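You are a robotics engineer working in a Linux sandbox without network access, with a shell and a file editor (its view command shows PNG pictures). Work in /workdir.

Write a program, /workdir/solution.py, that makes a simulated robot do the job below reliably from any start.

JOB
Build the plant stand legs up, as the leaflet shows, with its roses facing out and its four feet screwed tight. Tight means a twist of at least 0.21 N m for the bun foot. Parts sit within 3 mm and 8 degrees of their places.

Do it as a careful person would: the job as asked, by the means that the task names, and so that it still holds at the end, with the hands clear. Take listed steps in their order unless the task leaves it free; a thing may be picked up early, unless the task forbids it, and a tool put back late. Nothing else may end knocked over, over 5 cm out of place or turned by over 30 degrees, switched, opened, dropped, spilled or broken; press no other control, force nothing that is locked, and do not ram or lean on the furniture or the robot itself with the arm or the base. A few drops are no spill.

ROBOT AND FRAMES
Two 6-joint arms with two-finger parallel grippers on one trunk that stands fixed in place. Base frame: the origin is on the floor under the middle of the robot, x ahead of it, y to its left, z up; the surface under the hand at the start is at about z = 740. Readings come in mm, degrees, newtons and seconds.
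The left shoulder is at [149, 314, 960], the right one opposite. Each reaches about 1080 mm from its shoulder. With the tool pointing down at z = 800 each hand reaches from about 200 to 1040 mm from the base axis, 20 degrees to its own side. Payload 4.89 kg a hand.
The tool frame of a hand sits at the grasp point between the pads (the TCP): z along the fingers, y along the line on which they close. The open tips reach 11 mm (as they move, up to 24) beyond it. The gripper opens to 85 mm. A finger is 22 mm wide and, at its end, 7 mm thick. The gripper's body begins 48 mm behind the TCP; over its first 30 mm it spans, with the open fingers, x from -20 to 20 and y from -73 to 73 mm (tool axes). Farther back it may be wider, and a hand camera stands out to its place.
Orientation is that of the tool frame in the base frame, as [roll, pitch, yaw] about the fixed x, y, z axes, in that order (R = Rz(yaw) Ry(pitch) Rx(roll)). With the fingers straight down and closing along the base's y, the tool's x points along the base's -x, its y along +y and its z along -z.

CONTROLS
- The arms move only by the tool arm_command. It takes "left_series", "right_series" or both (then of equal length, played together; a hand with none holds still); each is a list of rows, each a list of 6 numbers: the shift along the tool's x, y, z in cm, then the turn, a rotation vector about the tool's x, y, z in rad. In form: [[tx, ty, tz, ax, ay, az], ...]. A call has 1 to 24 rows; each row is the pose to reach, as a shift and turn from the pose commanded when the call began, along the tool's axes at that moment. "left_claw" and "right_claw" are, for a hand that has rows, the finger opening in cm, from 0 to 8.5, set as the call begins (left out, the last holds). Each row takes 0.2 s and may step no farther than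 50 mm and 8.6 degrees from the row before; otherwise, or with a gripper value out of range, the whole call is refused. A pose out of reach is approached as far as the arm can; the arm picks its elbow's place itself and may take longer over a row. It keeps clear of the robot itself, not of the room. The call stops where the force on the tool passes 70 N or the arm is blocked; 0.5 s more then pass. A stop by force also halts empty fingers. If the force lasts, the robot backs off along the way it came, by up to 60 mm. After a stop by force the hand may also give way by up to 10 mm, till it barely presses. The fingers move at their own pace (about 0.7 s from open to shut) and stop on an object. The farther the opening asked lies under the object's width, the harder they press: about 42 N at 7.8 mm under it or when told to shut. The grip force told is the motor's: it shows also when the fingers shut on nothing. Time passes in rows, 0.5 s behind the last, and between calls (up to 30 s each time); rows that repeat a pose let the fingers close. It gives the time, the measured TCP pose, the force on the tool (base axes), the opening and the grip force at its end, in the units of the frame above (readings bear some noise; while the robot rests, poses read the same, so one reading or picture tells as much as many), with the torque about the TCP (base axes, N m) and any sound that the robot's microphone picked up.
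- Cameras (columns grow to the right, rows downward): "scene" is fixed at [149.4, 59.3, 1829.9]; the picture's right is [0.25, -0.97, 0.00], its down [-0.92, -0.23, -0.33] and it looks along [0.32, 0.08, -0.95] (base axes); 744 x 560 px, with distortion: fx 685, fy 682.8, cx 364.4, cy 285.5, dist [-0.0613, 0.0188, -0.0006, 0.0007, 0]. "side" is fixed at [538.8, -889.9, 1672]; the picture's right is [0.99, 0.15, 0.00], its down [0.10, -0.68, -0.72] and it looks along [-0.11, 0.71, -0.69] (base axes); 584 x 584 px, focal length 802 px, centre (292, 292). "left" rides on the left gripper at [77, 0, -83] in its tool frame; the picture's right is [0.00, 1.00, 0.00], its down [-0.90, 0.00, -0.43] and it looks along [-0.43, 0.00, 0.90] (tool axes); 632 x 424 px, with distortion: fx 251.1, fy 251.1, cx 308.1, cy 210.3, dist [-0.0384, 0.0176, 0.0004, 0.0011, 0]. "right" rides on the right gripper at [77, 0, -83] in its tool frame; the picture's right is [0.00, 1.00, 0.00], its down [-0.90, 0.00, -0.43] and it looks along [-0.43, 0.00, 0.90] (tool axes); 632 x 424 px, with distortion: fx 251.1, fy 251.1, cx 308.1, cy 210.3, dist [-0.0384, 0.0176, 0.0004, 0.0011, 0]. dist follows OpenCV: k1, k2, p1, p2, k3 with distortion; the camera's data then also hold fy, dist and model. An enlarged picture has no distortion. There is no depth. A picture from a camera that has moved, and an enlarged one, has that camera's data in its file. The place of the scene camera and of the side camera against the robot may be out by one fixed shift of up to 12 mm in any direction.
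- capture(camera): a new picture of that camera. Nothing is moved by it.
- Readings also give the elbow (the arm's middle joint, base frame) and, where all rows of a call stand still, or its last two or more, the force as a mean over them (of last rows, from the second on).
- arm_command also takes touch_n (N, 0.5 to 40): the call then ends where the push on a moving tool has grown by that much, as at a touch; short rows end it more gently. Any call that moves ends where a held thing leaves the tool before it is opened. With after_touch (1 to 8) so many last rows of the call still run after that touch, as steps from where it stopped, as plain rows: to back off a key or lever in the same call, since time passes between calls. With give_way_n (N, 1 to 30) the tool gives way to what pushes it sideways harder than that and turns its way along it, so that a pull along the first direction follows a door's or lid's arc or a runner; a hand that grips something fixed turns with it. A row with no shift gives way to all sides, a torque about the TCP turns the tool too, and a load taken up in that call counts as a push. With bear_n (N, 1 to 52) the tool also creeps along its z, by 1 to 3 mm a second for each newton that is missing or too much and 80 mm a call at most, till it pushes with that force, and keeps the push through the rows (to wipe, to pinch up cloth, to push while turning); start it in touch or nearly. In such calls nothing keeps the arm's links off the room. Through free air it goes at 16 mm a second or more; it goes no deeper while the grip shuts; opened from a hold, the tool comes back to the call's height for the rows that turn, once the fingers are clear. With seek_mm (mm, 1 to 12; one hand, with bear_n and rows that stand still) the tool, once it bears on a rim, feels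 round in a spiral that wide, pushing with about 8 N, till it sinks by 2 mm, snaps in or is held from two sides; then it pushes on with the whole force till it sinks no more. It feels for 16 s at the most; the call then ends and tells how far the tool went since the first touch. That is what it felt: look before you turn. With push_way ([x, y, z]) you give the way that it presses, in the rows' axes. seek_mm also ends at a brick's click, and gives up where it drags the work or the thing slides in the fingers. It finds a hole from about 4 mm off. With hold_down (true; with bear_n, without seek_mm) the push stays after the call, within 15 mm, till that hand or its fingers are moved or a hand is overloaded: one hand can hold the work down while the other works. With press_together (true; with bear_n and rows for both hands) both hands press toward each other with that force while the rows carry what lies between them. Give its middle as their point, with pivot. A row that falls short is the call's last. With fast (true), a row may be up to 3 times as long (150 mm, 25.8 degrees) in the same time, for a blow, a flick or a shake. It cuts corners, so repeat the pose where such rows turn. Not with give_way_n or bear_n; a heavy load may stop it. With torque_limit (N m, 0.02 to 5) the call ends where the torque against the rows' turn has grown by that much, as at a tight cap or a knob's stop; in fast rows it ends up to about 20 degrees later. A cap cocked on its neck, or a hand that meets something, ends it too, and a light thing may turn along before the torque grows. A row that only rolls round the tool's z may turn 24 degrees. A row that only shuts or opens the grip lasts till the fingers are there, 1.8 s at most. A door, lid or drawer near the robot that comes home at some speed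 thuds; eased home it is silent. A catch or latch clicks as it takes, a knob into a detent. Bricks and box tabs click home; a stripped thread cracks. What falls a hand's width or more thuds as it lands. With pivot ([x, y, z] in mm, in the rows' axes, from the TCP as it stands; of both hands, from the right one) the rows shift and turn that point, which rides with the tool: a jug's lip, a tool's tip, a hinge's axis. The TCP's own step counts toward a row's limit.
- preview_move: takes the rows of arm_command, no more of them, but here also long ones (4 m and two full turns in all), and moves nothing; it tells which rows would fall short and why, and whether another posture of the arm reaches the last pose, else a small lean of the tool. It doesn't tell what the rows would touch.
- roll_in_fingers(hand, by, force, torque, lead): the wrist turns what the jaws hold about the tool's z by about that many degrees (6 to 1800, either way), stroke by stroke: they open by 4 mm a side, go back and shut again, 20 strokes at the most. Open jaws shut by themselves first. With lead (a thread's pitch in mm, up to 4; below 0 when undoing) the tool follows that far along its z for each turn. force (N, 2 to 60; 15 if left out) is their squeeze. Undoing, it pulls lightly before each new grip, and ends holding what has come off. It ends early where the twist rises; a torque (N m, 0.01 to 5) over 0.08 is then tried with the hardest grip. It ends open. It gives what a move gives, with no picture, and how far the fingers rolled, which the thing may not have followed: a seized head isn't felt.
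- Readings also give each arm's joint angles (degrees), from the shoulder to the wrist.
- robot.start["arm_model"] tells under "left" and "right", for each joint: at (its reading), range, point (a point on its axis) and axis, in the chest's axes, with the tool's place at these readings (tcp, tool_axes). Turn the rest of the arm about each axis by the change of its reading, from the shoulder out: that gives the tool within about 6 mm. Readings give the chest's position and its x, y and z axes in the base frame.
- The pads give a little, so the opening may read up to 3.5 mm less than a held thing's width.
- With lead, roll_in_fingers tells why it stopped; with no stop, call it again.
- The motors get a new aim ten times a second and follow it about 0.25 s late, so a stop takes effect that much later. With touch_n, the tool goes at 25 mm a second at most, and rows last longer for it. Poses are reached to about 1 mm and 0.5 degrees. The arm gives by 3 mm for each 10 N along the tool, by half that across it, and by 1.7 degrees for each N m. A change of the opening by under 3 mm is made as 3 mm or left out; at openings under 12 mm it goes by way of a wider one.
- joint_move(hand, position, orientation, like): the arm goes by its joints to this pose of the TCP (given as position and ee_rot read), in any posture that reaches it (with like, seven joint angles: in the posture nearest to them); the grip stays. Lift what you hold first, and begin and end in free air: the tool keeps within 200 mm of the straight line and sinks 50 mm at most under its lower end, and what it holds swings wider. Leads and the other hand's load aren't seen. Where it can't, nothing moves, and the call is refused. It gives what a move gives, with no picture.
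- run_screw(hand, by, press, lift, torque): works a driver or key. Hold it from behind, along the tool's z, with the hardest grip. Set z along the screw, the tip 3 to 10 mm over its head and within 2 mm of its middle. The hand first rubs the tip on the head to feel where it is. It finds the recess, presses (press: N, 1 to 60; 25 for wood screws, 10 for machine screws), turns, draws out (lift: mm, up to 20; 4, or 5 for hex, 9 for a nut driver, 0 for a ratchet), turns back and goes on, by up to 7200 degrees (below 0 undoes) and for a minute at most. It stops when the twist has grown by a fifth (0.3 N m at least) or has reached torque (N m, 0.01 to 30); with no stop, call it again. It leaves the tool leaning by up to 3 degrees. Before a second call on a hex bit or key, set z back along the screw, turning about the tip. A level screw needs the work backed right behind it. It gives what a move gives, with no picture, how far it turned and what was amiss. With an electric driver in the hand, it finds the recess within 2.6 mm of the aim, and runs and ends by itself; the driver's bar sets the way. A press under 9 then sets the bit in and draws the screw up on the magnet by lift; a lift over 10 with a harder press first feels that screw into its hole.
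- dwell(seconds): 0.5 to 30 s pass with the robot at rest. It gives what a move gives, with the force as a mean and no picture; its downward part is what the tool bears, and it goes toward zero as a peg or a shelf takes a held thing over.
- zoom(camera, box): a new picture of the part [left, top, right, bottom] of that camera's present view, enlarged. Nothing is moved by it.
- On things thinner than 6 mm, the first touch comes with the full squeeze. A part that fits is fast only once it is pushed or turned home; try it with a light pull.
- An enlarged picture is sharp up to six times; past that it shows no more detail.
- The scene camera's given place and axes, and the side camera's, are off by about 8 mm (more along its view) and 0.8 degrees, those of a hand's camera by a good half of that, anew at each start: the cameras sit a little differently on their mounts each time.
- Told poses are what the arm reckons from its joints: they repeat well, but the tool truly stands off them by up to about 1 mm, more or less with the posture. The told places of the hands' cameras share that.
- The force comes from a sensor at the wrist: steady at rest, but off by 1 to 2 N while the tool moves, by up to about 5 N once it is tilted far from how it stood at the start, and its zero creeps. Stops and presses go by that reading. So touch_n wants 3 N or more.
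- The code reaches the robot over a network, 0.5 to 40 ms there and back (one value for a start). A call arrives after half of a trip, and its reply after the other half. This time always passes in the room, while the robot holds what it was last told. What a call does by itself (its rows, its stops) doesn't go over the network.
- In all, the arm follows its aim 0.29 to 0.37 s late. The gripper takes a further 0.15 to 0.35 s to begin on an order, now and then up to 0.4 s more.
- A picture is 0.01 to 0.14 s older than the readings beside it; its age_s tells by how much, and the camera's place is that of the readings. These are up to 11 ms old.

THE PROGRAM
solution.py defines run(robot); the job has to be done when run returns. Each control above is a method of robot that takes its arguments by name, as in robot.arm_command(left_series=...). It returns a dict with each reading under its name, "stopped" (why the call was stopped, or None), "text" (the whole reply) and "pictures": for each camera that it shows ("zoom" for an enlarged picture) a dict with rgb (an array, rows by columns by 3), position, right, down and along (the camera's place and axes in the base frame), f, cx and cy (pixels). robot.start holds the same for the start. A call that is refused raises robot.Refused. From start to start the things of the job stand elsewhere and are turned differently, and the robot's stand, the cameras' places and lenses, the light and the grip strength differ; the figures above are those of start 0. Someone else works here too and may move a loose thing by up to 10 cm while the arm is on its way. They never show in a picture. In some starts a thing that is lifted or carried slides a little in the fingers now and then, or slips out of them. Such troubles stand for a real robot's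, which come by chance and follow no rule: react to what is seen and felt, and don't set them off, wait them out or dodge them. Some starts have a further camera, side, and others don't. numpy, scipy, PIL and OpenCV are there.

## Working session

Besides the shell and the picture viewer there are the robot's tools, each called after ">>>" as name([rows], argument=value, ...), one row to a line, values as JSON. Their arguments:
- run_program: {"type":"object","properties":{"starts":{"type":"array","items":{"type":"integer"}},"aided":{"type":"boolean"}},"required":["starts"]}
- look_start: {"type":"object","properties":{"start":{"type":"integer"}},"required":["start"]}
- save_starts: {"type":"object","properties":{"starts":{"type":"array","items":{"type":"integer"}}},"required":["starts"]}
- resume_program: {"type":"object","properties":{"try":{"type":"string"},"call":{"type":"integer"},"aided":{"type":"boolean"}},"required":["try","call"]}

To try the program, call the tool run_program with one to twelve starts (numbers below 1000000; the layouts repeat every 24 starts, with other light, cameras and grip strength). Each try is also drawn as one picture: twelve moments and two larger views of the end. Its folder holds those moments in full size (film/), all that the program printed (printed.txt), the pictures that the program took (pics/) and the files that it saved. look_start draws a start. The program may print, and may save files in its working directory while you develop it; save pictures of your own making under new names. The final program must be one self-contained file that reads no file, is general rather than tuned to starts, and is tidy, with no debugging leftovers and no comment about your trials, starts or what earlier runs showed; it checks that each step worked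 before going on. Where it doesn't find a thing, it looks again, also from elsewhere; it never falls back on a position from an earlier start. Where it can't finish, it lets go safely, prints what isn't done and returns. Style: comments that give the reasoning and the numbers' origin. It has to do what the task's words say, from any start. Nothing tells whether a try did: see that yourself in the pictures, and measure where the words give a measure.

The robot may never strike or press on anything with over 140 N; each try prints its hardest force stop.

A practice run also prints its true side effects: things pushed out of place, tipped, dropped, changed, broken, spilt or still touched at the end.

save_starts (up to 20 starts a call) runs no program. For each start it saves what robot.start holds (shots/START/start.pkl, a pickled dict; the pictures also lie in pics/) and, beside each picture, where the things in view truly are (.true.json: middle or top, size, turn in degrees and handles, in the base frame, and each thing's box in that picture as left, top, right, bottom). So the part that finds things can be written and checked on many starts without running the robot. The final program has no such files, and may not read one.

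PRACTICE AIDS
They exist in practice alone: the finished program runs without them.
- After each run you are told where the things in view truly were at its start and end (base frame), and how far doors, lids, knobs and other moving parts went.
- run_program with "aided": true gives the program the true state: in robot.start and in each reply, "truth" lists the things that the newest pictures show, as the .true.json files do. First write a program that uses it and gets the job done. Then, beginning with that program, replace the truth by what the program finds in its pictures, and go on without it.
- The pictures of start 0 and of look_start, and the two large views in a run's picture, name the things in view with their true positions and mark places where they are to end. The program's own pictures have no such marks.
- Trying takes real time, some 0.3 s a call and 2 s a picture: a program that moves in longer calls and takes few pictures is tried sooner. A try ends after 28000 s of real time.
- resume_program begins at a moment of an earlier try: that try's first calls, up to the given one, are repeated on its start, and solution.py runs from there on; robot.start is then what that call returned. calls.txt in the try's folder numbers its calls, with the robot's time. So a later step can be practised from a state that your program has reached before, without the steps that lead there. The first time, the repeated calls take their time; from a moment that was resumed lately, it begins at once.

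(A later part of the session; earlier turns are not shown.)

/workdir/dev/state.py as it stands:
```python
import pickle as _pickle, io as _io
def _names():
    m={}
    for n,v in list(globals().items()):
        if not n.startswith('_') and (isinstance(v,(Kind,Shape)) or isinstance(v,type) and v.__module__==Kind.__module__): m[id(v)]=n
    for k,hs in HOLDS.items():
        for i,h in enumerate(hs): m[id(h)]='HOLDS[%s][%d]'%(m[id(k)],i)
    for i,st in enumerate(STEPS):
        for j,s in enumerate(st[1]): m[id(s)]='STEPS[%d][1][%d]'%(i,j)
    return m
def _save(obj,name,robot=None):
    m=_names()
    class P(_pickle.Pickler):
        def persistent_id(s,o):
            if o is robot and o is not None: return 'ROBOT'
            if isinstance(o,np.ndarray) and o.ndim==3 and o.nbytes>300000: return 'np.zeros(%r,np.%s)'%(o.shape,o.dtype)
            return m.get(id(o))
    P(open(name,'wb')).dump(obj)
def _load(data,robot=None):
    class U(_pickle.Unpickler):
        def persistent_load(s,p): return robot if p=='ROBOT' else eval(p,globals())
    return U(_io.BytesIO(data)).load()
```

```bash
cd /workdir; cat src/30_vision.py; cat dev/lib.py dev/build.py
```

```text
# ---------------------------------------------------------------- pictures and edge fitting

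class View:
    """A picture with its camera. `mounts` holds each camera's measured offset from its told place."""

    def __init__(self, camera, picture, mounts):
        self.camera, self.mounts = camera, mounts
        self.rgb = cv2.GaussianBlur(picture["rgb"].astype(np.float32), (0, 0), 0.8)
        self.open = picture.get("open", np.ones(self.rgb.shape[:2], np.uint8))
        self.focal = np.array([picture["f"], picture.get("fy", picture["f"])])
        # Picture coordinates count from the first pixel's corner, array indices from its middle.
        self.centre = np.array([picture["cx"], picture["cy"]]) - 0.5
        self.lens = picture.get("dist")
        self.told = shift(*picture["position"])
        axes = np.c_[picture["right"], picture["down"], picture["along"]]
        self.told[:3, :3] = Rotation.from_matrix(axes).as_matrix()
        self.slack = np.eye(4)

    @property
    def pose(self):
        return self.told @ self.mounts[self.camera] @ self.slack

    @property
    def eye(self):
        return self.pose[:3, 3]

    def project(self, points):
        q = apply(inverse(self.pose), points)
        xy = q[..., :2] / np.maximum(q[..., 2:], 1.0)
        if self.lens is not None:
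            k1, k2, p1, p2, k3 = self.lens
            x, y = np.clip(xy[..., 0], -3, 3), np.clip(xy[..., 1], -3, 3)
            r = x * x + y * y
            gain = 1 + r * (k1 + r * (k2 + r * k3))
            xy = np.stack([x * gain + 2 * p1 * x * y + p2 * (r + 2 * x * x),
                           y * gain + p1 * (r + 2 * y * y) + 2 * p2 * x * y], -1)
        return xy * self.focal + self.centre

    def shows(self, points, border=3):
        uv = self.project(points)
        return np.all((uv >= border) & (uv < np.array(self.rgb.shape[1::-1]) - 1 - border), -1)

    def clear(self, points):
        """Which points are in the picture and not behind the robot."""
        uv = np.clip(np.rint(self.project(points)), 0, np.array(self.open.shape[::-1]) - 1).astype(int)
        return self.shows(points) & (self.open[uv[..., 1], uv[..., 0]] > 0)

    def cover(self, points):
        """Mark the outline round these points as hidden by the robot."""
        points = points[apply(inverse(self.pose), points)[:, 2] > 10]
        if len(points) > 2:
            cv2.fillConvexPoly(self.open, cv2.convexHull(np.rint(self.project(points)).astype(np.int32)), 0)

    def cover_fingers(self, opening, margin):
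        """For a hand's camera: mark its own fingers, and nothing else, as in the way."""
        self.open[:] = 1
        for b in finger_boxes(opening):
            self.cover(apply(self.tool, corners(b + [[-margin], [margin]])))

    def colours(self, points):
        """Colours at a two-dimensional array of points."""
        uv = self.project(points).astype(np.float32)
        return cv2.remap(self.rgb, uv[..., 0], uv[..., 1], cv2.INTER_LINEAR, borderMode=cv2.BORDER_REPLICATE)

    def pixel(self, points):
        """Size of a pixel at these points."""
        return apply(inverse(self.pose), points)[..., 2] / self.focal[0]


def in_sight(eye, points, solids):
    """Which points no solid (shape, pose, margin) hides from the eye."""
    rays, depth = unit(eye - points), norm(eye - points)
    free = np.ones(len(points), bool)
    for shape, T, margin in solids:
        offset = apply(T, shape.middle) - points
        along = np.sum(offset * rays, 1)
        reach = shape.radius + max(margin, 0)
        near = free & (norm(offset - along[:, None] * rays) < reach) & (along > -reach)
        if not near.any():
            continue
        # March from where each ray enters the shape's bounding box, in strides that cannot skip a rod.
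        U = inverse(T)
        p, d = apply(U, points[near]), rays[near] @ U[:3, :3].T
        grown = shape.bounds + max(margin, 0) * np.array([[-1], [1]])
        t = (grown[:, None] - p) / np.where(np.abs(d) < 1e-9, 1e-9, d)
        first, last = np.maximum(t.min(0).max(1), 0), np.minimum(t.max(0).min(1), depth[near] - 15)
        cut = last > first
        if cut.any():
            first, last = first[cut, None], last[cut, None]
            steps = first + (last - first) * np.linspace(0, 1, int((last - first).max() / 3) + 4)
            blocked = shape.distance(p[cut, None] + steps[..., None] * d[cut, None]).min(1) < margin
            free[np.flatnonzero(near)[cut][blocked]] = False
    return free


class Edges:
    """The lines of a shape that a view should show, and the picture's contrast across each of them."""

    def __init__(self, view, shape, T, reach, others=()):
        points, tangents = shape.lines(apply(inverse(T), view.eye))
        points, tangents = apply(T, points), tangents @ T[:3, :3].T
        keep = view.clear(points)
        keep[keep] = in_sight(view.eye, points[keep], [(shape, T, -0.35), *others])
        across = np.cross(tangents, unit(view.eye - points))
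        keep &= norm(across) > 0.25
        self.points, self.across, tangents = points[keep], unit(across[keep]), tangents[keep]
        self.pixel = view.pixel(self.points)
        if len(self.points) < 8:
            self.points, self.across, self.pixel = self.points[:0], self.across[:0], self.pixel[:0]
            self.offsets, self.contrast = np.linspace(-1, 1, 5), np.zeros((0, 5))
            return
        pixel = np.median(self.pixel)
        reach = max(reach, 3 * pixel)
        stride = max(pixel / 2, reach / 40)
        self.offsets = np.arange(-int(reach / stride) - 2, int(reach / stride) + 3) * stride
        # Contrast is taken over about two pixels, and averaged along the line against the grain.
        gap = max(1, int(round(pixel / stride)))
        samples = self.points[:, None] + self.offsets[:, None] * self.across[:, None]
        slide = tangents[:, None] * min(1.5 * pixel, 0.7)
        colour = sum(view.colours(samples + k * slide) for k in (-1, 0, 1)) / 3
        self.contrast = np.zeros(samples.shape[:2])
        self.contrast[:, gap:-gap] = norm(colour[:, 2 * gap:] - colour[:, :-2 * gap]) / np.sqrt(3)

    def nearest(self, spread):
        """Offset of the likeliest edge at each point, and how clear it is (0 where there is none)."""
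        c = self.contrast
        peak = np.zeros(c.shape, bool)
        # Under 5 grey levels a step is no more than the cameras' grain.
        peak[:, 1:-1] = (c[:, 1:-1] >= c[:, :-2]) & (c[:, 1:-1] > c[:, 2:]) & (c[:, 1:-1] > 5) & (c[:, :-2] * c[:, 2:] > 0)
        spread = np.maximum(spread, 1.2 * self.pixel)[:, None]
        merit = peak * np.sqrt(c) * np.exp(-0.5 * (self.offsets / spread) ** 2)
        rows, k = np.arange(len(c)), np.clip(merit.argmax(1), 1, c.shape[1] - 2)
        low, mid, high = c[rows, k - 1], c[rows, k], c[rows, k + 1]
        fine = np.clip((low - high) / np.minimum(2 * (low - 2 * mid + high), -1e-6), -0.5, 0.5)
        offset = self.offsets[k] + fine * (self.offsets[1] - self.offsets[0])
        return offset, (merit[rows, k] > 0.02) * np.minimum(mid / 20, 1)

    def slopes(self, frame):
        """How far each edge moves across itself for a twist of the shape in that frame."""
        U = inverse(frame)
        across = self.across @ U[:3, :3].T
        return np.c_[across, np.cross(apply(U, self.points), across)]

    def equations(self, spread):
        """Offsets and their weights; edges far beyond the spread are taken for something else's."""
        offset, clear = self.nearest(spread)
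        noise = np.hypot(0.12, 0.3 * self.pixel)
        return offset, clear / noise ** 2 / (1 + (offset / np.maximum(0.6 * spread, noise)) ** 2) ** 2

    def matches(self):
        """How well the picture shows each point's line where it should be, from 0 to 1."""
        offset, clear = self.nearest(0.4)
        return (np.abs(offset) < np.maximum(0.55, 0.8 * self.pixel)) * np.sqrt(clear)

    def support(self):
        return float(np.mean(self.matches())) if len(self.points) else 0.0

    def proof(self, frame, directions):
        """The support, with each point counted by how much it tells about these directions of a twist.

        A long edge says nothing about a slide along it, and must not outvote the short ones across.
        """
        slopes = self.slopes(frame)[:, directions]
        leverage = np.sum(slopes @ np.linalg.inv(slopes.T @ slopes + 0.05 * np.eye(len(directions))) * slopes, 1)
        return float(self.matches() @ leverage) / max(leverage.sum(), 2)


def spreads(mm, degrees):
    return np.maximum(np.r_[mm, np.radians(degrees)], 1e-6)


def fit(views, shape, T, freedom, reach, others=(), frame=None):
    """Move a shape from pose T onto its edges in the views; gives the pose and its support.

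    `freedom` says how far it may have shifted and turned, along the axes of `frame` (by default the
    base's axes at the shape's middle); `reach` is how far from T its edges are looked for.
    """
    frame = shift(*apply(T, shape.middle)) if frame is None else frame
    twist = np.zeros(6)

    def moved():
        return frame @ from_twist(twist) @ inverse(frame) @ T

    if reach > 2:
        twist = _best_jump([Edges(v, shape, T, 1.6 * reach, others) for v in views], frame, freedom, reach)
    for spread in [s for s in (4.0, 3.0, 2.2) if s < reach / 3] + [1.5, 1.0, 0.6, 0.4, 0.3]:
        normal, pull = np.diag(freedom ** -2), -twist / freedom ** 2
        for view in views:
            edges = Edges(view, shape, moved(), 2.5 * spread, others)
            offset, weight = edges.equations(spread)
            slopes = edges.slopes(shift(*frame[:3, :3] @ twist[:3]) @ frame)
            # Neighbouring points err alike, so a view counts as some 30 separate readings.
            weight = weight * min(1, 30 / max(len(weight), 1))
            normal += slopes.T @ (slopes * weight[:, None])
            pull += slopes.T @ (offset * weight)
        twist = twist + np.linalg.solve(normal, pull)
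    edges = [Edges(v, shape, moved(), 1.2, others) for v in views]
    count = sum(len(e.points) for e in edges)
    return moved(), sum(e.support() * len(e.points) for e in edges) / max(count, 20)


def _best_jump(edge_sets, frame, freedom, reach):
    """Try a grid of twists over the three freest directions; gives the one that meets most edges."""
    edge_sets = [e for e in edge_sets if len(e.points)]
    if not edge_sets:
        return np.zeros(6)
    slopes = [e.slopes(frame) for e in edge_sets]
    lever = np.maximum(np.percentile(np.abs(np.vstack(slopes)), 90, 0), 1e-3)
    span = np.minimum(2.5 * freedom * lever, reach)
    axes = [np.zeros(1)] * 6
    for k in np.argsort(-span)[:3]:
        n = min(int(span[k] / 0.7), 8)
        axes[k] = np.linspace(-1, 1, 2 * n + 1) * (n > 0) * span[k] / lever[k]
    twists = np.stack(np.meshgrid(*axes, indexing="ij"), -1).reshape(-1, 6)
    merit = np.zeros(len(twists))
    for edges, slope in zip(edge_sets, slopes):
        stride = edges.offsets[1] - edges.offsets[0]
        strength = np.sqrt(np.clip(edges.contrast - 4, 0, 40)).astype(np.float32)
        width = 2 * int(max(0.35, reach / 20) / stride) + 1
        strength = cv2.dilate(strength, np.ones((1, width), np.uint8))
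        rows = np.arange(0, len(slope), 1 + len(slope) // 250)
        at = np.rint((twists @ slope[rows].T - edges.offsets[0]) / stride).astype(int)
        merit += strength[rows, np.clip(at, 0, strength.shape[1] - 1)].mean(1) * len(slope)
    return twists[np.argmax(merit * (1 - 0.01 * np.sum((twists / freedom) ** 2, 1)))]


def adjust_mounts(views, things, mounts, doubts, table):
    """Refine the cameras' mounts, the things' places and the table's height together; gives that height.

    `things` are (shape, pose) lists that are changed in place; `doubts` maps each camera to be
    refined to how far off its mount may be.
    """
    cameras = list(doubts)
    first_view = 6 * len(cameras)
    first_thing = first_view + 6 * len(views)
    # The arm stands off its told pose by up to 1 mm, which differs from view to view.
    view_doubts = [spreads([0.3] * 3, [0.03] * 3) if v.camera in HANDS else np.full(6, 1e-6) for v in views]
    doubt = np.concatenate([doubts[c] for c in cameras] + view_doubts + [[20, 20, 0.2]] * len(things) + [[1.0]])
    total = np.zeros(len(doubt))
    total[first_view:first_thing] = np.concatenate([to_twist(view.slack) for view in views])
    for spread in (2.0, 1.2, 0.7, 0.4, 0.3):
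        normal, pull = np.diag(doubt ** -2), -total / doubt ** 2
        for (i, view), (j, (shape, T)) in itertools.product(enumerate(views), enumerate(things)):
            others = [(s, U, 0.5) for k, (s, U) in enumerate(things) if k != j]
            edges = Edges(view, shape, T, 2.5 * spread, others)
            offset, weight = edges.equations(spread)
            slopes = np.zeros((len(offset), len(doubt)))
            own = edges.slopes(shift(*T[:3, 3]))
            slopes[:, first_thing + 3 * j:first_thing + 3 * j + 3], slopes[:, -1] = own[:, [0, 1, 5]], own[:, 2]
            slopes[:, first_view + 6 * i:first_view + 6 * i + 6] = -edges.slopes(view.pose)
            if view.camera in cameras:
                k = 6 * cameras.index(view.camera)
                slopes[:, k:k + 6] = -edges.slopes(view.pose)
            normal += slopes.T @ (slopes * weight[:, None]) / 5
            pull += slopes.T @ (offset * weight) / 5
        step = np.linalg.solve(normal, pull)
        total += step
        for k, camera in enumerate(cameras):
            mounts[camera] = mounts[camera] @ from_twist(step[6 * k:6 * k + 6])
        for i, view in enumerate(views):
            view.slack = view.slack @ from_twist(step[first_view + 6 * i:first_view + 6 * i + 6])
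        for j, thing in enumerate(things):
            x, y, yaw = step[first_thing + 3 * j:first_thing + 3 * j + 3]
            at = thing[1][:3, 3]
            thing[1] = shift(*(at + [x, y, step[-1]])) @ turn("z", np.degrees(yaw)) @ shift(*-at) @ thing[1]
    return table + total[-1]

import glob,os,sys,pickle,time,json
def source(upto='99'):
    return ''.join(open(f).read() for f in sorted(glob.glob('/workdir/src/*.py')) if os.path.basename(f)[:2]<=upto)
exec(compile(source(),'all','exec'))
open('/tmp/all.py','w').write(source())
from PIL import Image, ImageDraw
def overlay(view,items,scale=1,others=()):
    im=Image.fromarray(np.clip(view.rgb,0,255).astype(np.uint8)); im=im.resize((int(im.width*scale),int(im.height*scale)),Image.BICUBIC); d=ImageDraw.Draw(im)
    for shape,T in items:
        e=Edges(view,shape,T,1.2,others); off,cl=e.nearest(0.4)
        ok=(np.abs(off)<np.maximum(.55,.8*e.pixel))&(cl>0)
        for (u,v),o in zip((view.project(e.points)+.5)*scale,ok): d.ellipse([u-1,v-1,u+.5,v+.5],fill=(0,200,0) if o else (255,0,0))
    return im
def mont(ims,cols,path='/workdir/pics/m.png',labels=None):
    w=max(i.width for i in ims); h=max(i.height for i in ims)
    M=Image.new('RGB',(w*cols,h*((len(ims)+cols-1)//cols)))
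    for k,i in enumerate(ims):
        if labels: ImageDraw.Draw(i).text((3,3),str(labels[k]),fill=(255,0,0))
        M.paste(i,((k%cols)*w,(k//cols)*h))
    M.save(path)
def plane(view,T,ra,rb,s,grid=10,ax=(0,1)):
    A,B=np.meshgrid(np.arange(ra[0],ra[1],1/s)+.5/s,np.arange(rb[0],rb[1],1/s)+.5/s); X=np.zeros(A.shape+(3,)); X[...,ax[0]]=A; X[...,ax[1]]=B
    im=Image.fromarray(np.clip(view.colours(apply(T,X)),0,255).astype(np.uint8)); d=ImageDraw.Draw(im,'RGBA')
    for x in np.arange(np.ceil(ra[0]/grid)*grid,ra[1],grid):
        d.line([((x-ra[0])*s,0),((x-ra[0])*s,im.height)],fill=(255,0,0,70)); d.text(((x-ra[0])*s+1,1),'%g'%x,fill=(255,0,0))
    for y in np.arange(np.ceil(rb[0]/grid)*grid,rb[1],grid):
        d.line([(0,(y-rb[0])*s),(im.width,(y-rb[0])*s)],fill=(255,0,0,70)); d.text((1,(y-rb[0])*s+1),'%g'%y,fill=(255,0,0))
    return im
np.set_printoptions(suppress=True,precision=2,linewidth=160)
from scipy.spatial import cKDTree
def dimfit(groups,make,P,free,poses,mounts,cams=(),spreadseq=(1.0,.7,.5,.4,.3,.3,.3),zfree=.3,others=(),tilt=1e-6):
    """groups: list of (views sharing one slack, [pose index...]); make(**P)->Shape"""
    P=dict(P); nv=len(groups); cams=list(cams)
    iD=0; iC=len(free); iV=iC+6*len(cams); iT=iV+6*nv; N=iT+6*len(poses)
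    doubt=np.r_[[2.]*len(free),np.tile(spreads([5]*3,[1]*3),len(cams)),np.tile(spreads([.2]*3,[.03]*3),nv),np.tile(spreads([20,20,zfree],[tilt,tilt,20]),len(poses))]
    total=np.zeros(N)
    for sp in spreadseq:
        S=make(**P); Sd=[make(**{**P,k:P[k]+.01}) for k in free]
        H=np.diag(doubt**-2); g=-total/doubt**2; res=[]
        for gi,(vs,idx) in enumerate(groups):
            for v in vs:
                for j in idx:
                    T=poses[j]; e=Edges(v,S,T,2.5*sp,others)
                    if not len(e.points): continue
                    o,w=e.equations(sp); J=np.zeros((len(o),N)); eye=apply(inverse(T),v.eye)
                    for k,s in enumerate(Sd):
                        q=apply(T,s.lines(eye)[0]); d,i=cKDTree(q).query(e.points); J[:,k]=np.where(d<.05,np.sum((q[i]-e.points)*e.across,1)/.01,0)
                    J[:,iV+6*gi:iV+6*gi+6]=-e.slopes(v.pose)
                    if v.camera in cams: k=iC+6*cams.index(v.camera); J[:,k:k+6]=-e.slopes(v.pose)
                    J[:,iT+6*j:iT+6*j+6]=e.slopes(shift(*T[:3,3]))
                    H+=J.T@(J*w[:,None]); g+=J.T@(o*w); res+=list(o[w>1])
        st=np.linalg.solve(H,g); total+=st
        for k,n in enumerate(free): P[n]+=st[k]
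        for k,c in enumerate(cams): mounts[c]=mounts[c]@from_twist(st[iC+6*k:iC+6*k+6])
        for gi,(vs,idx) in enumerate(groups):
            for v in vs: v.slack=v.slack@from_twist(st[iV+6*gi:iV+6*gi+6])
        for j in range(len(poses)):
            F=shift(*poses[j][:3,3]); poses[j]=F@from_twist(st[iT+6*j:iT+6*j+6])@inverse(F)@poses[j]
    sd=np.sqrt(np.diag(np.linalg.inv(H)))
    print({k:'%.2f+-%.2f'%(P[k],sd[i]) for i,k in enumerate(free)},'rms %.3f'%np.std(res),len(res))
    return P
def mosaics():
    out={}
    for f in sorted(glob.glob('/workdir/runs/*/mosaic.pkl')):
        out[int(f.split('start')[1].split('/')[0])]=f
    return dict(sorted(out.items()))
def truth(s):
    f=glob.glob(f'/workdir/shots/{s%24}/pics/*scene*.true.json')
    return json.load(open(f[0]))['things'] if f else []
class Fake:
    def __init__(s,st): s.start=st
def rig_for(s,reading=None):
    rig=Rig(Fake(pickle.load(open(f'/workdir/shots/{s%24}/start.pkl','rb'))))
    if reading: rig.reading.update(reading)
    return rig
def load_mosaic(s):
    d=pickle.load(open(mosaics()[s],'rb')); rig=rig_for(s,d['reading']); m=d['mosaic']
    if 'open' not in m: m['open']=cv2.erode((m['rgb'].max(-1)>0).astype(np.uint8),np.ones((9,9),np.uint8))
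    return rig,rig._view('scene',d['scene']),rig._view('scene',m)
def load_view(f):
    d=pickle.load(open(f,'rb')); raw=dict(d['raw']); raw['rgb']=cv2.imdecode(d['jpg'],1); h,w=raw['rgb'].shape[:2]
    raw['open']=np.unpackbits(raw['open'])[:h*w].reshape(h,w); v=View(d['camera'],raw,d['mounts']); v.tool=d['tool']; v.d=d
    if 'others' in d: v.others=[(globals()[n],T,m) for n,T,m in d['others']]
    return v
def load_site(f):
    d=pickle.load(open(f,'rb')); s=int(f.split('start')[1].split('/')[0].split('_')[0]); rig=rig_for(s,d['reading']); rig.mounts.update(d['mounts'])
    site=Site(d['bench']); site.doubt=0; site.seen=d['seen']; site.clutter=[(Shape(hidden=b),T,m) for b,T,m in d['clutter']]
    K={k.name:k for k in (TOP,PEGS,RACKS,SHEET)+PARTS}
    for n,T,seat,sup in d['things']: t=Thing(K[n],T,sup); t.seat=seat; site.things.append(t)
    return rig,site
def show(files,cols=3,scale=1,path='/workdir/pics/m.png'):
    """fit files; those of one picture are drawn together"""
    by={}
    for f in files: by.setdefault(f.rsplit('_',1)[0],[]).append(f)
    ims=[]
    for k,fs in by.items():
        vs=[load_view(f) for f in fs]; ims.append(overlay(vs[0],[(globals()[f.rsplit('_',1)[1][:-4].split('.')[0]],v.d['T']) for f,v in zip(fs,vs) if 'T' in v.d],scale))
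    mont(ims,cols,path,labels=[k.split('/')[-1] for k in by])
exec(open('/workdir/dev/state.py').read())
def state(run,n=None):
    fs=sorted(glob.glob(f'/workdir/runs/{run.rstrip("/")}/state*.pkl')); f=fs[0] if n is None else fs[-1] if n<0 else [f for f in fs if int(f[-8:-4])<=n][-1]
    return _load(open(f,'rb').read())[0]
def full(run,n):
    f=[f for f in sorted(glob.glob(f'/workdir/runs/{run}/state*.pkl')) if int(f[-8:-4])<=n][-1]
    return _load(open(f,'rb').read())
def nm(shape): return next((n for n,v in globals().items() if v is shape),'?')
"""build.py            tidy file
build.py t [hook.py]         with trace; the hook runs at import
build.py t RUN N [hook.py]   resume from state N of that run"""
import sys,glob,os,base64,zlib
files=sorted(glob.glob('/workdir/src/*.py'))
s=''.join(open(f).read() for f in files)
a=sys.argv[1:]
if a:
    st=hook=extra=''
    if len(a)==2: extra=open(a[1]).read()
    if len(a)>2:
        f=glob.glob(f'/workdir/runs/{a[1]}*/state{int(a[2]):04d}.pkl')[0]; print(f)
        st=base64.b64encode(zlib.compress(open(f,'rb').read())).decode()
    if len(a)>3: hook=open(a[3]).read()
    s+='\n\n'+open('/workdir/dev/state.py').read()+open('/workdir/dev/trace.py').read()+f'_RESUME={st!r}\n_HOOK={hook!r}\n'+extra
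open('/workdir/solution.py','w').write(s); compile(s,'solution.py','exec'); print(len(s.splitlines()),'lines')
```

```bash
cd /workdir; cat dev/trace.py dev/state.py dev/brief.py dev/dry.py dev/raw.py; cat /tmp/sub.py; cat /tmp/slips.py; df -h /workdir | tail -1
```

```text
import time as _time, traceback as _tb
np.set_printoptions(suppress=True,precision=1,linewidth=200)
_t0=_time.time(); _N=[0]
_LOG=open('log.txt','w')
def print(*a,**k): import builtins; builtins.print(*a,file=_LOG,flush=True)
def _log(*a): print('%4.0f c%d'%(_time.time()-_t0,_N[0]),*a,flush=True)
_call=Rig.call
def _c(self,control,**k):
    _N[0]+=1; r=_call(self,control,**k)
    if r.get('stopped') and 'as much as was asked' not in r['stopped']: _log('STOP',r['stopped'][:200])
    for l in r['text'].split('\n'):
        if 'sound' in l or 'heard' in l: _log('SOUND',l[:150])
    return r
Rig.call=_c
_quiet=[0,0]
_vi=View.__init__
def _v(self,camera,picture,mounts): _vi(self,camera,picture,mounts); self.raw=picture
View.__init__=_v
_look=Rig.look
def _l(self,*a,**k):
    _N[0]+=1; v=_look(self,*a,**k); v.n=_N[0]; return v
Rig.look=_l
_z=Rig.mosaic
def _zz(self,*a,**k):
    z=Rig._zoom
    def cnt(s,*a): _N[0]+=1; return z(s,*a)
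    Rig._zoom=cnt
    try: v=_z(self,*a,**k)
    finally: Rig._zoom=z
    v.n=_N[0]; _keep(v,'mosaic'); return v
Rig.mosaic=_zz
def _keep(v,tag,**k):
    raw={a:b for a,b in v.raw.items() if a!='rgb'}; raw['open']=np.packbits(v.open)
    _pickle.dump(dict(jpg=cv2.imencode('.jpg',v.raw['rgb'],[cv2.IMWRITE_JPEG_QUALITY,97,cv2.IMWRITE_JPEG_SAMPLING_FACTOR,cv2.IMWRITE_JPEG_SAMPLING_FACTOR_444])[1],raw=raw,camera=v.camera,mounts=dict(v.mounts),tool=getattr(v,'tool',None),**k),open('v%04d_%s.pkl'%(getattr(v,'n',0),tag),'wb'))
def _dump(b,*then): _save((b,_N[0],then),'state%04d.pkl'%_N[0],b.rig.robot)
def _wrap(cls,name,before=None,after=None):
    f=getattr(cls,name)
    def g(self,*a,**k):
        x=before(self,*a,**k) if before else None
        r=f(self,*a,**k)
        if after: after(self,x,r,*a,**k)
        return r
    setattr(cls,name,g)
_ti=Trouble.__init__
Trouble.__init__=lambda s,*a:(_ti(s,*a),_log('TROUBLE',*a))[0]
def _tw(T): t=to_twist(T); return np.r_[t[:3],np.degrees(t[3:])]
def _lean(h): return round(np.degrees(np.arctan2(-h.tool[2,0],-h.tool[2,2])))
_wrap(Crew,'calibrate',before=lambda s:_quiet.__setitem__(0,1),after=lambda s,x,r:_quiet.__setitem__(0,0) or _log('calibrated',*[_tw(m) for c,m in s.rig.mounts.items()],'stand',s.site.stand.pose[:3,3],round(heading(s.site.stand.pose[:3,0]),2)))
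_wrap(Crew,'survey',after=lambda s,x,r,*a:_log('survey missing',{k.name:n for k,n in s.site.missing().items() if n},'clutter',len(s.site.clutter),*['%s%s'%(k.name.split()[-1][:3],[int(100*t.support) for t in s.site.loose(k)]) for k in (TOP,SHEET,PEGS,RACKS)+PARTS]))
_wrap(Builder,'advance',before=lambda s,*a:_dump(s))
_wrap(Builder,'recover',before=lambda s,*a:_dump(s,'recover',*a))
_wrap(Builder,'put_on',before=lambda s,*a:_dump(s,'put_on',*a))
_wrap(Builder,'pick',before=lambda s,p,g:_log('PICK',p.kind.name,p.middle.round(),g.hand,'lean',_lean(g.hold),'cost %.1f'%g.cost))
_wrap(Builder,'set_down',before=lambda s,g:_log('set down at',g.pose[:3,3].round()))
_wrap(Builder,'way_down',after=lambda s,x,r,g:len(r)>1 and _log('NOTE arc of',len(r)))
_wrap(Builder,'feel_top',after=lambda s,x,r,*a:_log('   proud %.1f'%r))
_wrap(Rig,'bear_down',before=lambda s,h,*a,**k:s.pose(h)[2,3],after=lambda s,x,r,h,f,*a,**k:_log('NOTE bear',f,k,'sank %.1f'%(x-s.pose(h)[2,3]),s.force(h)))
_TQ=[]
_wrap(Rig,'torque',after=lambda s,x,r,h:_TQ.append(r@s.pose(h)[:3,:3]))
def _so(s,x,r,h,pose,mouth,feel):
    l=s.site.loads[h]; _log('   mouth',r,'%.1f'%((s.rig.pose(h)@l.seated)[2,3]-pose[2,3]-mouth),s.rig.force(h),100*(_TQ[1]-_TQ[0]) if len(_TQ)==2 else ''); _TQ.clear()
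_wrap(Builder,'start_on',after=_so)
_wrap(Builder,'lower',after=lambda s,x,r,h,pose,e:_log('   down',e,'%.1f'%((s.rig.pose(h)@s.site.loads[h].seated)[2,3]-pose[2,3]-e),s.rig.force(h)))
_TR=[None]
def _true(p):
    c=[t for t in _TR[0] or () if p.kind.name.split()[-1] in t['name']]
    return min(c,key=lambda t:norm(t['centre']-p.middle),default=None)
def _sh(s,x,r,h,closely=False):
    l=s.site.loads[h]; p=l.part; tool=s.rig.pose(h); t=_true(p); tl=lambda T:round(np.degrees(np.arccos(min(abs(T[2,2]),1))),1)
    mid=lambda T:apply(T,p.shape.middle*[1,1,1])
    _log('   sight',r,'C'*closely,'slip %.1f %.1f'%l.slip(),*(['| true-taken',apply(inverse(tool),t['centre'])-mid(l.taken),'true-est',apply(inverse(tool),t['centre'])-mid(l.seated),'tilt true',t['tilt'],'est',tl(tool@l.seated),'taken',tl(tool@l.taken)] if t else []))
_wrap(Builder,'sight_held',after=_sh)
class _Proxy:
    def __init__(s,r): s.r=r
    def __getattr__(s,n):
        f=getattr(s.r,n)
        if n not in ('zoom','capture'): return f
        def g(**k): r=f(**k); _TR[0]=r.get('truth'); _TR[0]=_TR[0].get('things') if isinstance(_TR[0],dict) else _TR[0]; return r
        return g
_fit=fit
def _name(shape): return next((n for n,v in globals().items() if v is shape),'?')
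def fit(views,shape,T,*a,**k):
    r=_fit(views,shape,T,*a,**k)
    if views[0].camera!='scene':
        name=_name(shape); F=shift(*apply(T,shape.middle))
        if not _quiet[0] and _quiet[-1]==0: _log('   fit',name,'%.2f'%r[1],_tw(inverse(F)@r[0]@inverse(T)@F))
        for v in views*(_quiet[-1]==0): _keep(v,name,T0=T,T=r[0],args=a[:2],others=[(_name(o[0]),o[1],o[2]) for o in (a[2] if len(a)>2 else k.get('others',()))],frame=a[3] if len(a)>3 else k.get('frame'))
    return r
_fh=find_held
def find_held(view,shape,T,others,*a):
    _quiet[1]=1
    try: r=_fh(view,shape,T,others,*a)
    finally: _quiet[1]=0
    pads=view.tool@PADS; _log('   held %.2f'%r[0],_tw(inverse(pads)@r[1]@inverse(T)@pads)[[0,1,2,4]])
    _keep(view,_name(shape)+'.h',truth=_TR[0],T0=T,T=r[1],others=[(_name(o[0]),o[1],o[2]) for o in others])
    return r
_run=run
def run(robot):
    robot=_Proxy(robot)
    try:
        if _RESUME:
            Site.refuted=[]
            import base64,zlib
            b,_N[0],then=_load(zlib.decompress(base64.b64decode(_RESUME)),robot)
            if _HOOK: globals().update(b=b,then=then); exec(_HOOK,globals())
            else:
                if then: getattr(b,then[0])(*then[1:])
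                b.build(); b.stand_down()
        else: _run(robot)
    except Exception: print(_tb.format_exc()[-1500:])
    _log('end cpu %.0f'%_time.process_time())
import pickle as _pickle, io as _io
def _names():
    m={}
    for n,v in list(globals().items()):
        if not n.startswith('_') and (isinstance(v,(Kind,Shape)) or isinstance(v,type) and v.__module__==Kind.__module__): m[id(v)]=n
    for k,hs in HOLDS.items():
        for i,h in enumerate(hs): m[id(h)]='HOLDS[%s][%d]'%(m[id(k)],i)
    for i,st in enumerate(STEPS):
        for j,s in enumerate(st[1]): m[id(s)]='STEPS[%d][1][%d]'%(i,j)
    return m
def _save(obj,name,robot=None):
    m=_names()
    class P(_pickle.Pickler):
        def persistent_id(s,o):
            if o is robot and o is not None: return 'ROBOT'
            if isinstance(o,np.ndarray) and o.ndim==3 and o.nbytes>300000: return 'np.zeros(%r,np.%s)'%(o.shape,o.dtype)
            return m.get(id(o))
    P(open(name,'wb')).dump(obj)
def _load(data,robot=None):
    class U(_pickle.Unpickler):
        def persistent_load(s,p): return robot if p=='ROBOT' else eval(p,globals())
    return U(_io.BytesIO(data)).load()
import sys,glob,re
for d in sorted(glob.glob(f'/workdir/runs/{sys.argv[1]}*'),key=lambda d:int(d.split('start')[1])):
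    if len(sys.argv)>2 and d.split('start')[1] not in sys.argv[2:]: continue
    print('==',d.split('/')[-1]); last=''; n=0; prev=''
    for l in open(d+'/log.txt'):
        l=re.sub(r' +',' ',l.strip())
        if 'PICK' in l: last=' '.join(l.split()[1:2]+l.split()[3:]); continue
        odd=any(k in l for k in ('TROUBLE','STOP','SOUND','set down','Error','Not done','end cpu','mouth False','NOTE','is built')) or ('survey' in l and '{}' not in l)
        if 'torque asked' in l: odd=False
        m=re.search(r'held ([\d.]+)',l)
        if m: odd=float(m[1])<0.55
        m=re.search(r'slip ([\d.]+) ([\d.]+)',l)
        if m:
            odd=max(float(m[1]),float(m[2]))>4 and m[0]!=prev; prev=m[0]
            t=re.search(r'true-est \[(.*?)\]',l)
            if t and 'sight True' in l: odd=odd or max(abs(float(x)) for x in t[1].split())>4.5
        m=re.search(r'down [\d.]+ ([-\d.]+)',l)
        if m: odd=float(m[1])>2.5
        m=re.search(r'proud ([-\d.]+)',l)
        if m: odd=abs(float(m[1]))>1.8
        if odd:
            n+=1
            if n>int(__import__('os').environ.get('N',40)): break
            if last: print('  >',last); last=''
            l=re.sub(r'^\d+ ','',l).replace('; the commanded pose is now the measured one','').replace('stopped in ','')
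            print('   ',re.sub(r' (clutter \d+) .*',r' \1',l)[:150])
"""dry.py [layouts]  plans the whole job offline"""
import sys; sys.path.insert(0,'/workdir/dev'); sys.path.insert(0,'/tmp')
from lib import *
def site_for(s):
    f=f'/workdir/sites/{s}.pkl'
    if not os.path.exists(f):
        runs=[d for p in ('022','021','016') for d in glob.glob(f'/workdir/runs/{p}_start{s}')]
        if runs: b=state(runs[0].split('/')[-1]+'/'); rig,site=b.rig,b.site
        else:
            rig,v,m=load_mosaic(s); b=find_bench(v); st=find_top(m,b)
            tr=[t for t in truth(s) if t['name']=='stand top'][0]
            y=heading(st.pose[:3,0]); y+=wrap(tr['yaw']-y,90)
            T=shift(*tr['centre'][:2],740)@turn('z',y); rig.mounts['scene']=inverse(m.told)@T@inverse(st.pose)@m.pose; st.pose=T
            b=find_bench(v); b=fit([v],BENCH,b,lying_freedom(3,.3),4,frame=b@shift(300,-400))[0]
            site=Site(b); site.things=[st]; site.doubt=0
            top=site.take_in(m,False); site.clutter=find_clutter(top); site.seen=top.seen
        os.makedirs('/workdir/sites',exist_ok=True)
        pickle.dump(dict(bench=site.bench,seen=site.seen,mounts=rig.mounts,clutter=[(c[0].boxes,c[1],c[2]) for c in site.clutter],things=[(t.kind.name,t.pose,None,t.support) for t in site.things],reading={k:v for k,v in rig.reading.items() if k not in('pictures',)}),open(f,'wb'))
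    d=pickle.load(open(f,'rb')); rig=rig_for(s,d['reading']); rig.mounts.update(d['mounts'])
    site=Site(d['bench']); site.doubt=0; site.seen=d['seen']; site.clutter=[(Shape(hidden=b),T,m) for b,T,m in d['clutter']]
    K={k.name:k for k in (TOP,PEGS,RACKS,SHEET)+PARTS}
    site.things=[Thing(K[n],T,sup) for n,T,_,sup in d['things']]
    return rig,site
def tilt(T): return round(np.degrees(np.arccos(np.clip(-T[2,2],-1,1)))*np.sign(T[2,0]+1e-9))
def dry(rig,site,verbose=False):
    busy='left'; out=[]; t0=time.time(); fails=[]
    for kind,seats,n in STEPS:
        seats=[x for x in seats if not any(t.kind is kind and abs(t.seat[:3,0]@x[:3,0])>.9 and kind is RAILS for t in site.built_in())]
        tries=0
        while n and tries<12:
            tries+=1; t=time.time()
            if not site.loose(kind): out.append('NONE '+kind.name); break
            plan=Planner(rig,site).next_move(site.loose(kind),seats,busy)
            if not plan:
                p=site.loose(kind)[0]; out.append('FAIL %s %s'%(kind.name,apply(inverse(site.bench),p.middle).round()[:2])); fails.append((p,p.pose,[(t,t.pose) for t in site.things]))
                part,seat=p,seats[0]; part.pose=site.stand.pose@seat
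            else:
                part,pick,put,seat=plan; busy=pick.hand
                if verbose or seat is None and (pick.hold not in HOLDS[part.kind] or part.kind is not FEET) or pick.cost+pick.hold.cost>9 or time.time()-t>3: out.append("%s%s%s%d(%.0f,%.0f%s)%s"%("T"*(pick.hold not in HOLDS[part.kind])+"*"*(seat is None),part.kind.name.split()[-1][0].upper(),busy[0],tilt(pick.tool),pick.cost,put.cost,'e%d'%put.early if put.early else '', ' %.0fs'%(time.time()-t) if time.time()-t>3 else ''))
                part.pose=put.pose
            if seat is not None:
                part.seat=part.place=seat; seats=[x for x in seats if x is not seat]; n-=1
        if n and tries>=12: out.append('LOOP '+kind.name)
    return ' '.join(out)+' T=%.0f'%(time.time()-t0),fails
def one(s):
    rig,site=site_for(s); m={k.name:n for k,n in site.missing().items() if n}
    return f'{s} {m or ""} {dry(rig,site)[0]}'
if __name__=='__main__':
    import multiprocessing as mp
    with mp.Pool(2) as p:
        for l in p.imap(one,[int(a) for a in sys.argv[1:]] or range(24)): print(l,flush=True)
"""raw.py RUN:n[,n..] ... [xS] [cN] [o]  plain pictures (o: with the fitted lines)"""
import sys; sys.path.insert(0,'/workdir/dev')
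from lib import *
ims=[];labels=[]; sc=1; cols=3; ov='o' in sys.argv
for a in sys.argv[1:]:
    if a[0]=='x': sc=float(a[1:])
    elif a[0]=='c': cols=int(a[1:])
for a in sys.argv[1:]:
    if ':' not in a: continue
    r,ns=a.split(':'); run=glob.glob(f'/workdir/runs/{r.split("_")[0]}_start{r.split("_")[1]}')[0]
    for n in ns.split(','):
        fs=sorted(glob.glob(f'{run}/v{int(n):04d}*.pkl'))
        if not fs: print('none',r,n); continue
        v=load_view(fs[0]); name=fs[0].rsplit('_',1)[1][:-4].split('.')[0]
        if name=='mosaic':
            im=Image.fromarray(np.uint8(v.rgb)); im.thumbnail((int(632*sc),int(424*sc)),Image.LANCZOS)
        else: im=overlay(v,[(globals()[name],v.d['T'])] if ov else [],sc,getattr(v,'others',()))
        ims.append(im); labels.append(f'{r}:{n}')
mont(ims,min(cols,len(ims)),labels=labels)
def sub(f,a,b,n=1):
    f='/workdir/src/'+f if '/' not in f else f
    s=open(f).read(); assert a in s,(f,a); open(f,'w').write(s.replace(a,b) if n==0 else s.replace(a,b,n))
def between(f,a,b,new):
    f='/workdir/src/'+f if '/' not in f else f
    s=open(f).read(); i=s.index(a); j=s.index(b,i+1) if b else len(s); open(f,'w').write(s[:i]+new+s[j:])
import glob,re,sys
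for d in sorted(glob.glob('/workdir/runs/023*'),key=lambda d:int(d.split('start')[1])):
    picks=0; out=[]; kind=''; prev=0
    for l in open(d+'/log.txt'):
        l=re.sub(r' +',' ',l.strip())
        if 'PICK' in l: picks+=1; kind=l.split()[3][:3]+l.split('lean')[1].split()[0]; prev=0; k=0
        m=re.search(r'true-taken \[(.*?)\].*tilt true (\S+) est \S+ taken (\S+)',l)
        if m and 'bun' not in kind:
            k+=1
            v=[float(x) for x in m[1].split()]; s=(v[0]**2+v[2]**2)**.5
            if s-prev>2.2: out.append(f'{picks}:{kind}#{k} {s:.0f}mm/{m[2]}')
            prev=max(s,prev)
        if 'left the tool' in l and 'STOP' in l: out.append(f'{picks}:{kind} OUT {l.split()[1]}')
    print(d.split('/')[-1],picks,'picks',' | '.join(out))
/dev/vda        252G  6.0G   76G   8% /
```

```bash
cd /workdir; N=45 python3 dev/brief.py 023 39 42 | cut -c1-220
```

```text
== 023_start39
  > c33 corner block [940. 448. 762.] left lean 8 cost 0.0
    c41 set down at [ 581. -183. 741.]
  > c80 corner block [648. 422. 761.] left lean -20 cost 1.1
    c88 sight True slip 31.5 13.7 | true-taken [-26.2 -21.5 46.5] true-est [-13.9 -22.4 16.2] tilt true 59 est 14.1 taken 0.5
    c88 TROUBLE the corner block has slid in the fingers
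    c89 STOP row 1 (left hand): the held thing left the tool
  > c100 corner block [562. 229. 761.] left lean -20 cost 0.9
    c109 STOP row 12 (left hand): the held thing left the tool
    c109 SOUND heard: thud
    c109 TROUBLE the left arm stopped on its way: row 12 (left hand): the held thing left the tool
    c162 survey missing {'corner block': 1} clutter 5
  > c185 corner block [598. 410. 757.] left lean 88 cost 0.0
    c192 set down at [547. 201. 757.]
  > c203 corner block [567. 210. 757.] left lean -20 cost 2.2
    c226 STOP row 21 (left hand): the held thing left the tool
    c226 TROUBLE the corner block has slipped out of the fingers
    c230 STOP row 18 (left hand): the held thing left the tool
    c230 SOUND heard: thud, thud, thud, thud
    c230 TROUBLE the left arm stopped on its way: row 18 (left hand): the held thing left the tool
    c281 survey missing {'corner block': 2} clutter 5
    c281 TROUBLE a corner block is not to be found
    c333 survey missing {'corner block': 2} clutter 5
    c333 TROUBLE a corner block is not to be found
    c385 survey missing {'corner block': 2} clutter 5
    c385 TROUBLE a corner block is not to be found
    c437 survey missing {'corner block': 2} clutter 4
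    c437 TROUBLE a corner block is not to be found
    c489 survey missing {'corner block': 2} clutter 5
    c489 TROUBLE a corner block is not to be found
    c541 survey missing {'corner block': 2} clutter 5
    c541 TROUBLE a corner block is not to be found
    c593 survey missing {'corner block': 2, 'apron': 1} clutter 5
    c593 TROUBLE a corner block is not to be found
    c645 survey missing {'corner block': 2} clutter 5
    c645 TROUBLE a corner block is not to be found
    c697 survey missing {'corner block': 2} clutter 5
    Not done; still to go on: 2 x corner block, 4 x apron, 4 x leg, 1 x cross rail, 1 x cross rail, 4 x bun foot
    c699 end cpu 157
== 023_start42
  > c36 corner block [528. 110. 761.] left lean -20 cost 0.7
    c45 sight True slip 20.5 8.5 | true-taken [-8.1 0.1 16.8] true-est [-0.5 0.8 -3. ] tilt true 19 est 8.5 taken 0.0
    c45 TROUBLE the corner block has slid in the fingers
    c48 set down at [531. 126. 741.]
  > c98 corner block [541. 287. 761.] left lean -20 cost 0.8
    c120 STOP row 15 (left hand): the held thing left the tool
    c120 SOUND heard: thud
    c120 TROUBLE the corner block has slipped out of the fingers
    c154 STOP row 21 (left hand): the held thing left the tool
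    c154 TROUBLE the left arm stopped on its way: row 21 (left hand): the held thing left the tool
    c202 survey missing {'corner block': 1} clutter 5
  > c202 corner block [558. 374. 761.] left lean -20 cost 0.7
    c214 TROUBLE the stand is no longer where it was
    c226 set down at [530. 127. 741.]
  > c235 corner block [530. 126. 761.] left lean -20 cost 0.9
    c247 TROUBLE the stand is no longer where it was
    c259 set down at [530. 127. 741.]
  > c268 corner block [530. 126. 761.] left lean -20 cost 0.7
    c278 sight True C slip 4.2 0.7 | true-taken [-1.4 0. 4.9] true-est [0.2 1.1 1.1] tilt true 0 est 0.4 taken 0.3
    c280 TROUBLE the stand is no longer where it was
    c293 set down at [530. 127. 741.]
  > c302 corner block [530. 126. 761.] left lean -20 cost 0.7
    c314 TROUBLE the stand is no longer where it was
    c326 set down at [531. 127. 741.]
  > c335 corner block [530. 126. 761.] left lean -20 cost 0.7
    c347 TROUBLE the stand is no longer where it was
    c359 set down at [531. 127. 741.]
  > c368 corner block [530. 126. 761.] left lean -20 cost 0.7
    c380 TROUBLE the stand is no longer where it was
    c392 set down at [531. 126. 741.]
    c394 sight True slip 1.0 0.2 | true-taken [0.1 0.3 5.1] true-est [-0.3 1.2 5. ] tilt true 2 est 0.4 taken 0.4
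  > c401 corner block [530. 126. 761.] left lean -20 cost 0.9
    c413 TROUBLE the stand is no longer where it was
    c425 set down at [531. 126. 741.]
  > c434 corner block [530. 126. 761.] left lean -20 cost 0.7
    c441 STOP row 8 (left hand): the held thing left the tool
    c441 TROUBLE the left hand stopped: row 8 (left hand): the held thing left the tool
  > c454 corner block [553. 127. 761.] left lean -20 cost 1.2
    c468 TROUBLE the stand is no longer where it was
    c470 set down at [530. 127. 741.]
    Not done; still to go on: 3 x corner block, 4 x apron, 4 x leg, 1 x cross rail, 1 x cross rail, 4 x bun foot
    c481 end cpu 92
```

```bash
cd /workdir; python3 /tmp/slips.py; ls runs | tr '\n' ' ' | cut -c1-1500; cat runs/023_start42/printed.txt | head -20; ls runs/023_start42 | grep -v '^v0\|^state'
```

```text
023_start24 27 picks 2:cor-20#3 4mm/1 | 5:cor-20 OUT c187 | 6:cor-20#1 4mm/4 | 7:cor-20#1 14mm/6 | 22:leg20#2 5mm/1 | 26:leg0#2 3mm/0
023_start26 28 picks 
023_start30 26 picks 1:cor11#1 59mm/0 | 1:cor11#2 396mm/0 | 14:leg45 OUT c465 | 16:leg45 OUT c502
023_start31 22 picks 1:leg37#1 60mm/0 | 1:leg37#2 97mm/0
023_start32 0 picks 
023_start35 0 picks 
023_start37 24 picks 1:leg20#1 4mm/0
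023_start39 8 picks 1:cor8#1 61mm/0 | 1:cor8#2 187mm/0 | 3:cor-20#1 53mm/59 | 3:cor-20 OUT c89 | 4:cor-20 OUT c109 | 6:cor88#1 61mm/90 | 6:cor88#2 173mm/90 | 8:cor-20 OUT c226 | 8:cor-20 OUT c230
023_start41 23 picks 5:cor-29#1 75mm/0 | 5:cor-29#2 694mm/0
023_start42 12 picks 1:cor-20#1 19mm/19 | 3:cor-20 OUT c120 | 3:cor-20 OUT c154 | 6:cor-20#2 5mm/0 | 9:cor-20#3 5mm/2 | 11:cor-20 OUT c441
023_start43 23 picks 2:cor-20#1 2mm/0 | 12:leg0#1 2mm/1
023_start45 24 picks 7:apr0#1 3mm/1
002_start1 004_start1 005_start7 006_start14 007_start14 008_start14 009_start0 009_start1 009_start17 009_start5 010_start0 010_start10 010_start19 010_start21 010_start23 010_start4 010_start6 010_start8 011_start5 012_start5 013_start5 014_start5 015_start5 016_start5 017_start5 018_start5 019_start5 020_start5 021_start11 021_start12 021_start19 021_start2 021_start3 021_start9 022_start13 022_start14 022_start15 022_start16 022_start18 022_start20 022_start22 022_start7 023_start24 023_start26 023_start30 023_start31 023_start32 023_start35 023_start37 023_start39 023_start41 023_start42 023_start43 023_start45 029_start0 029_start21 
calls.txt
film
film.png
log.txt
pics
printed.txt
solution.py
```

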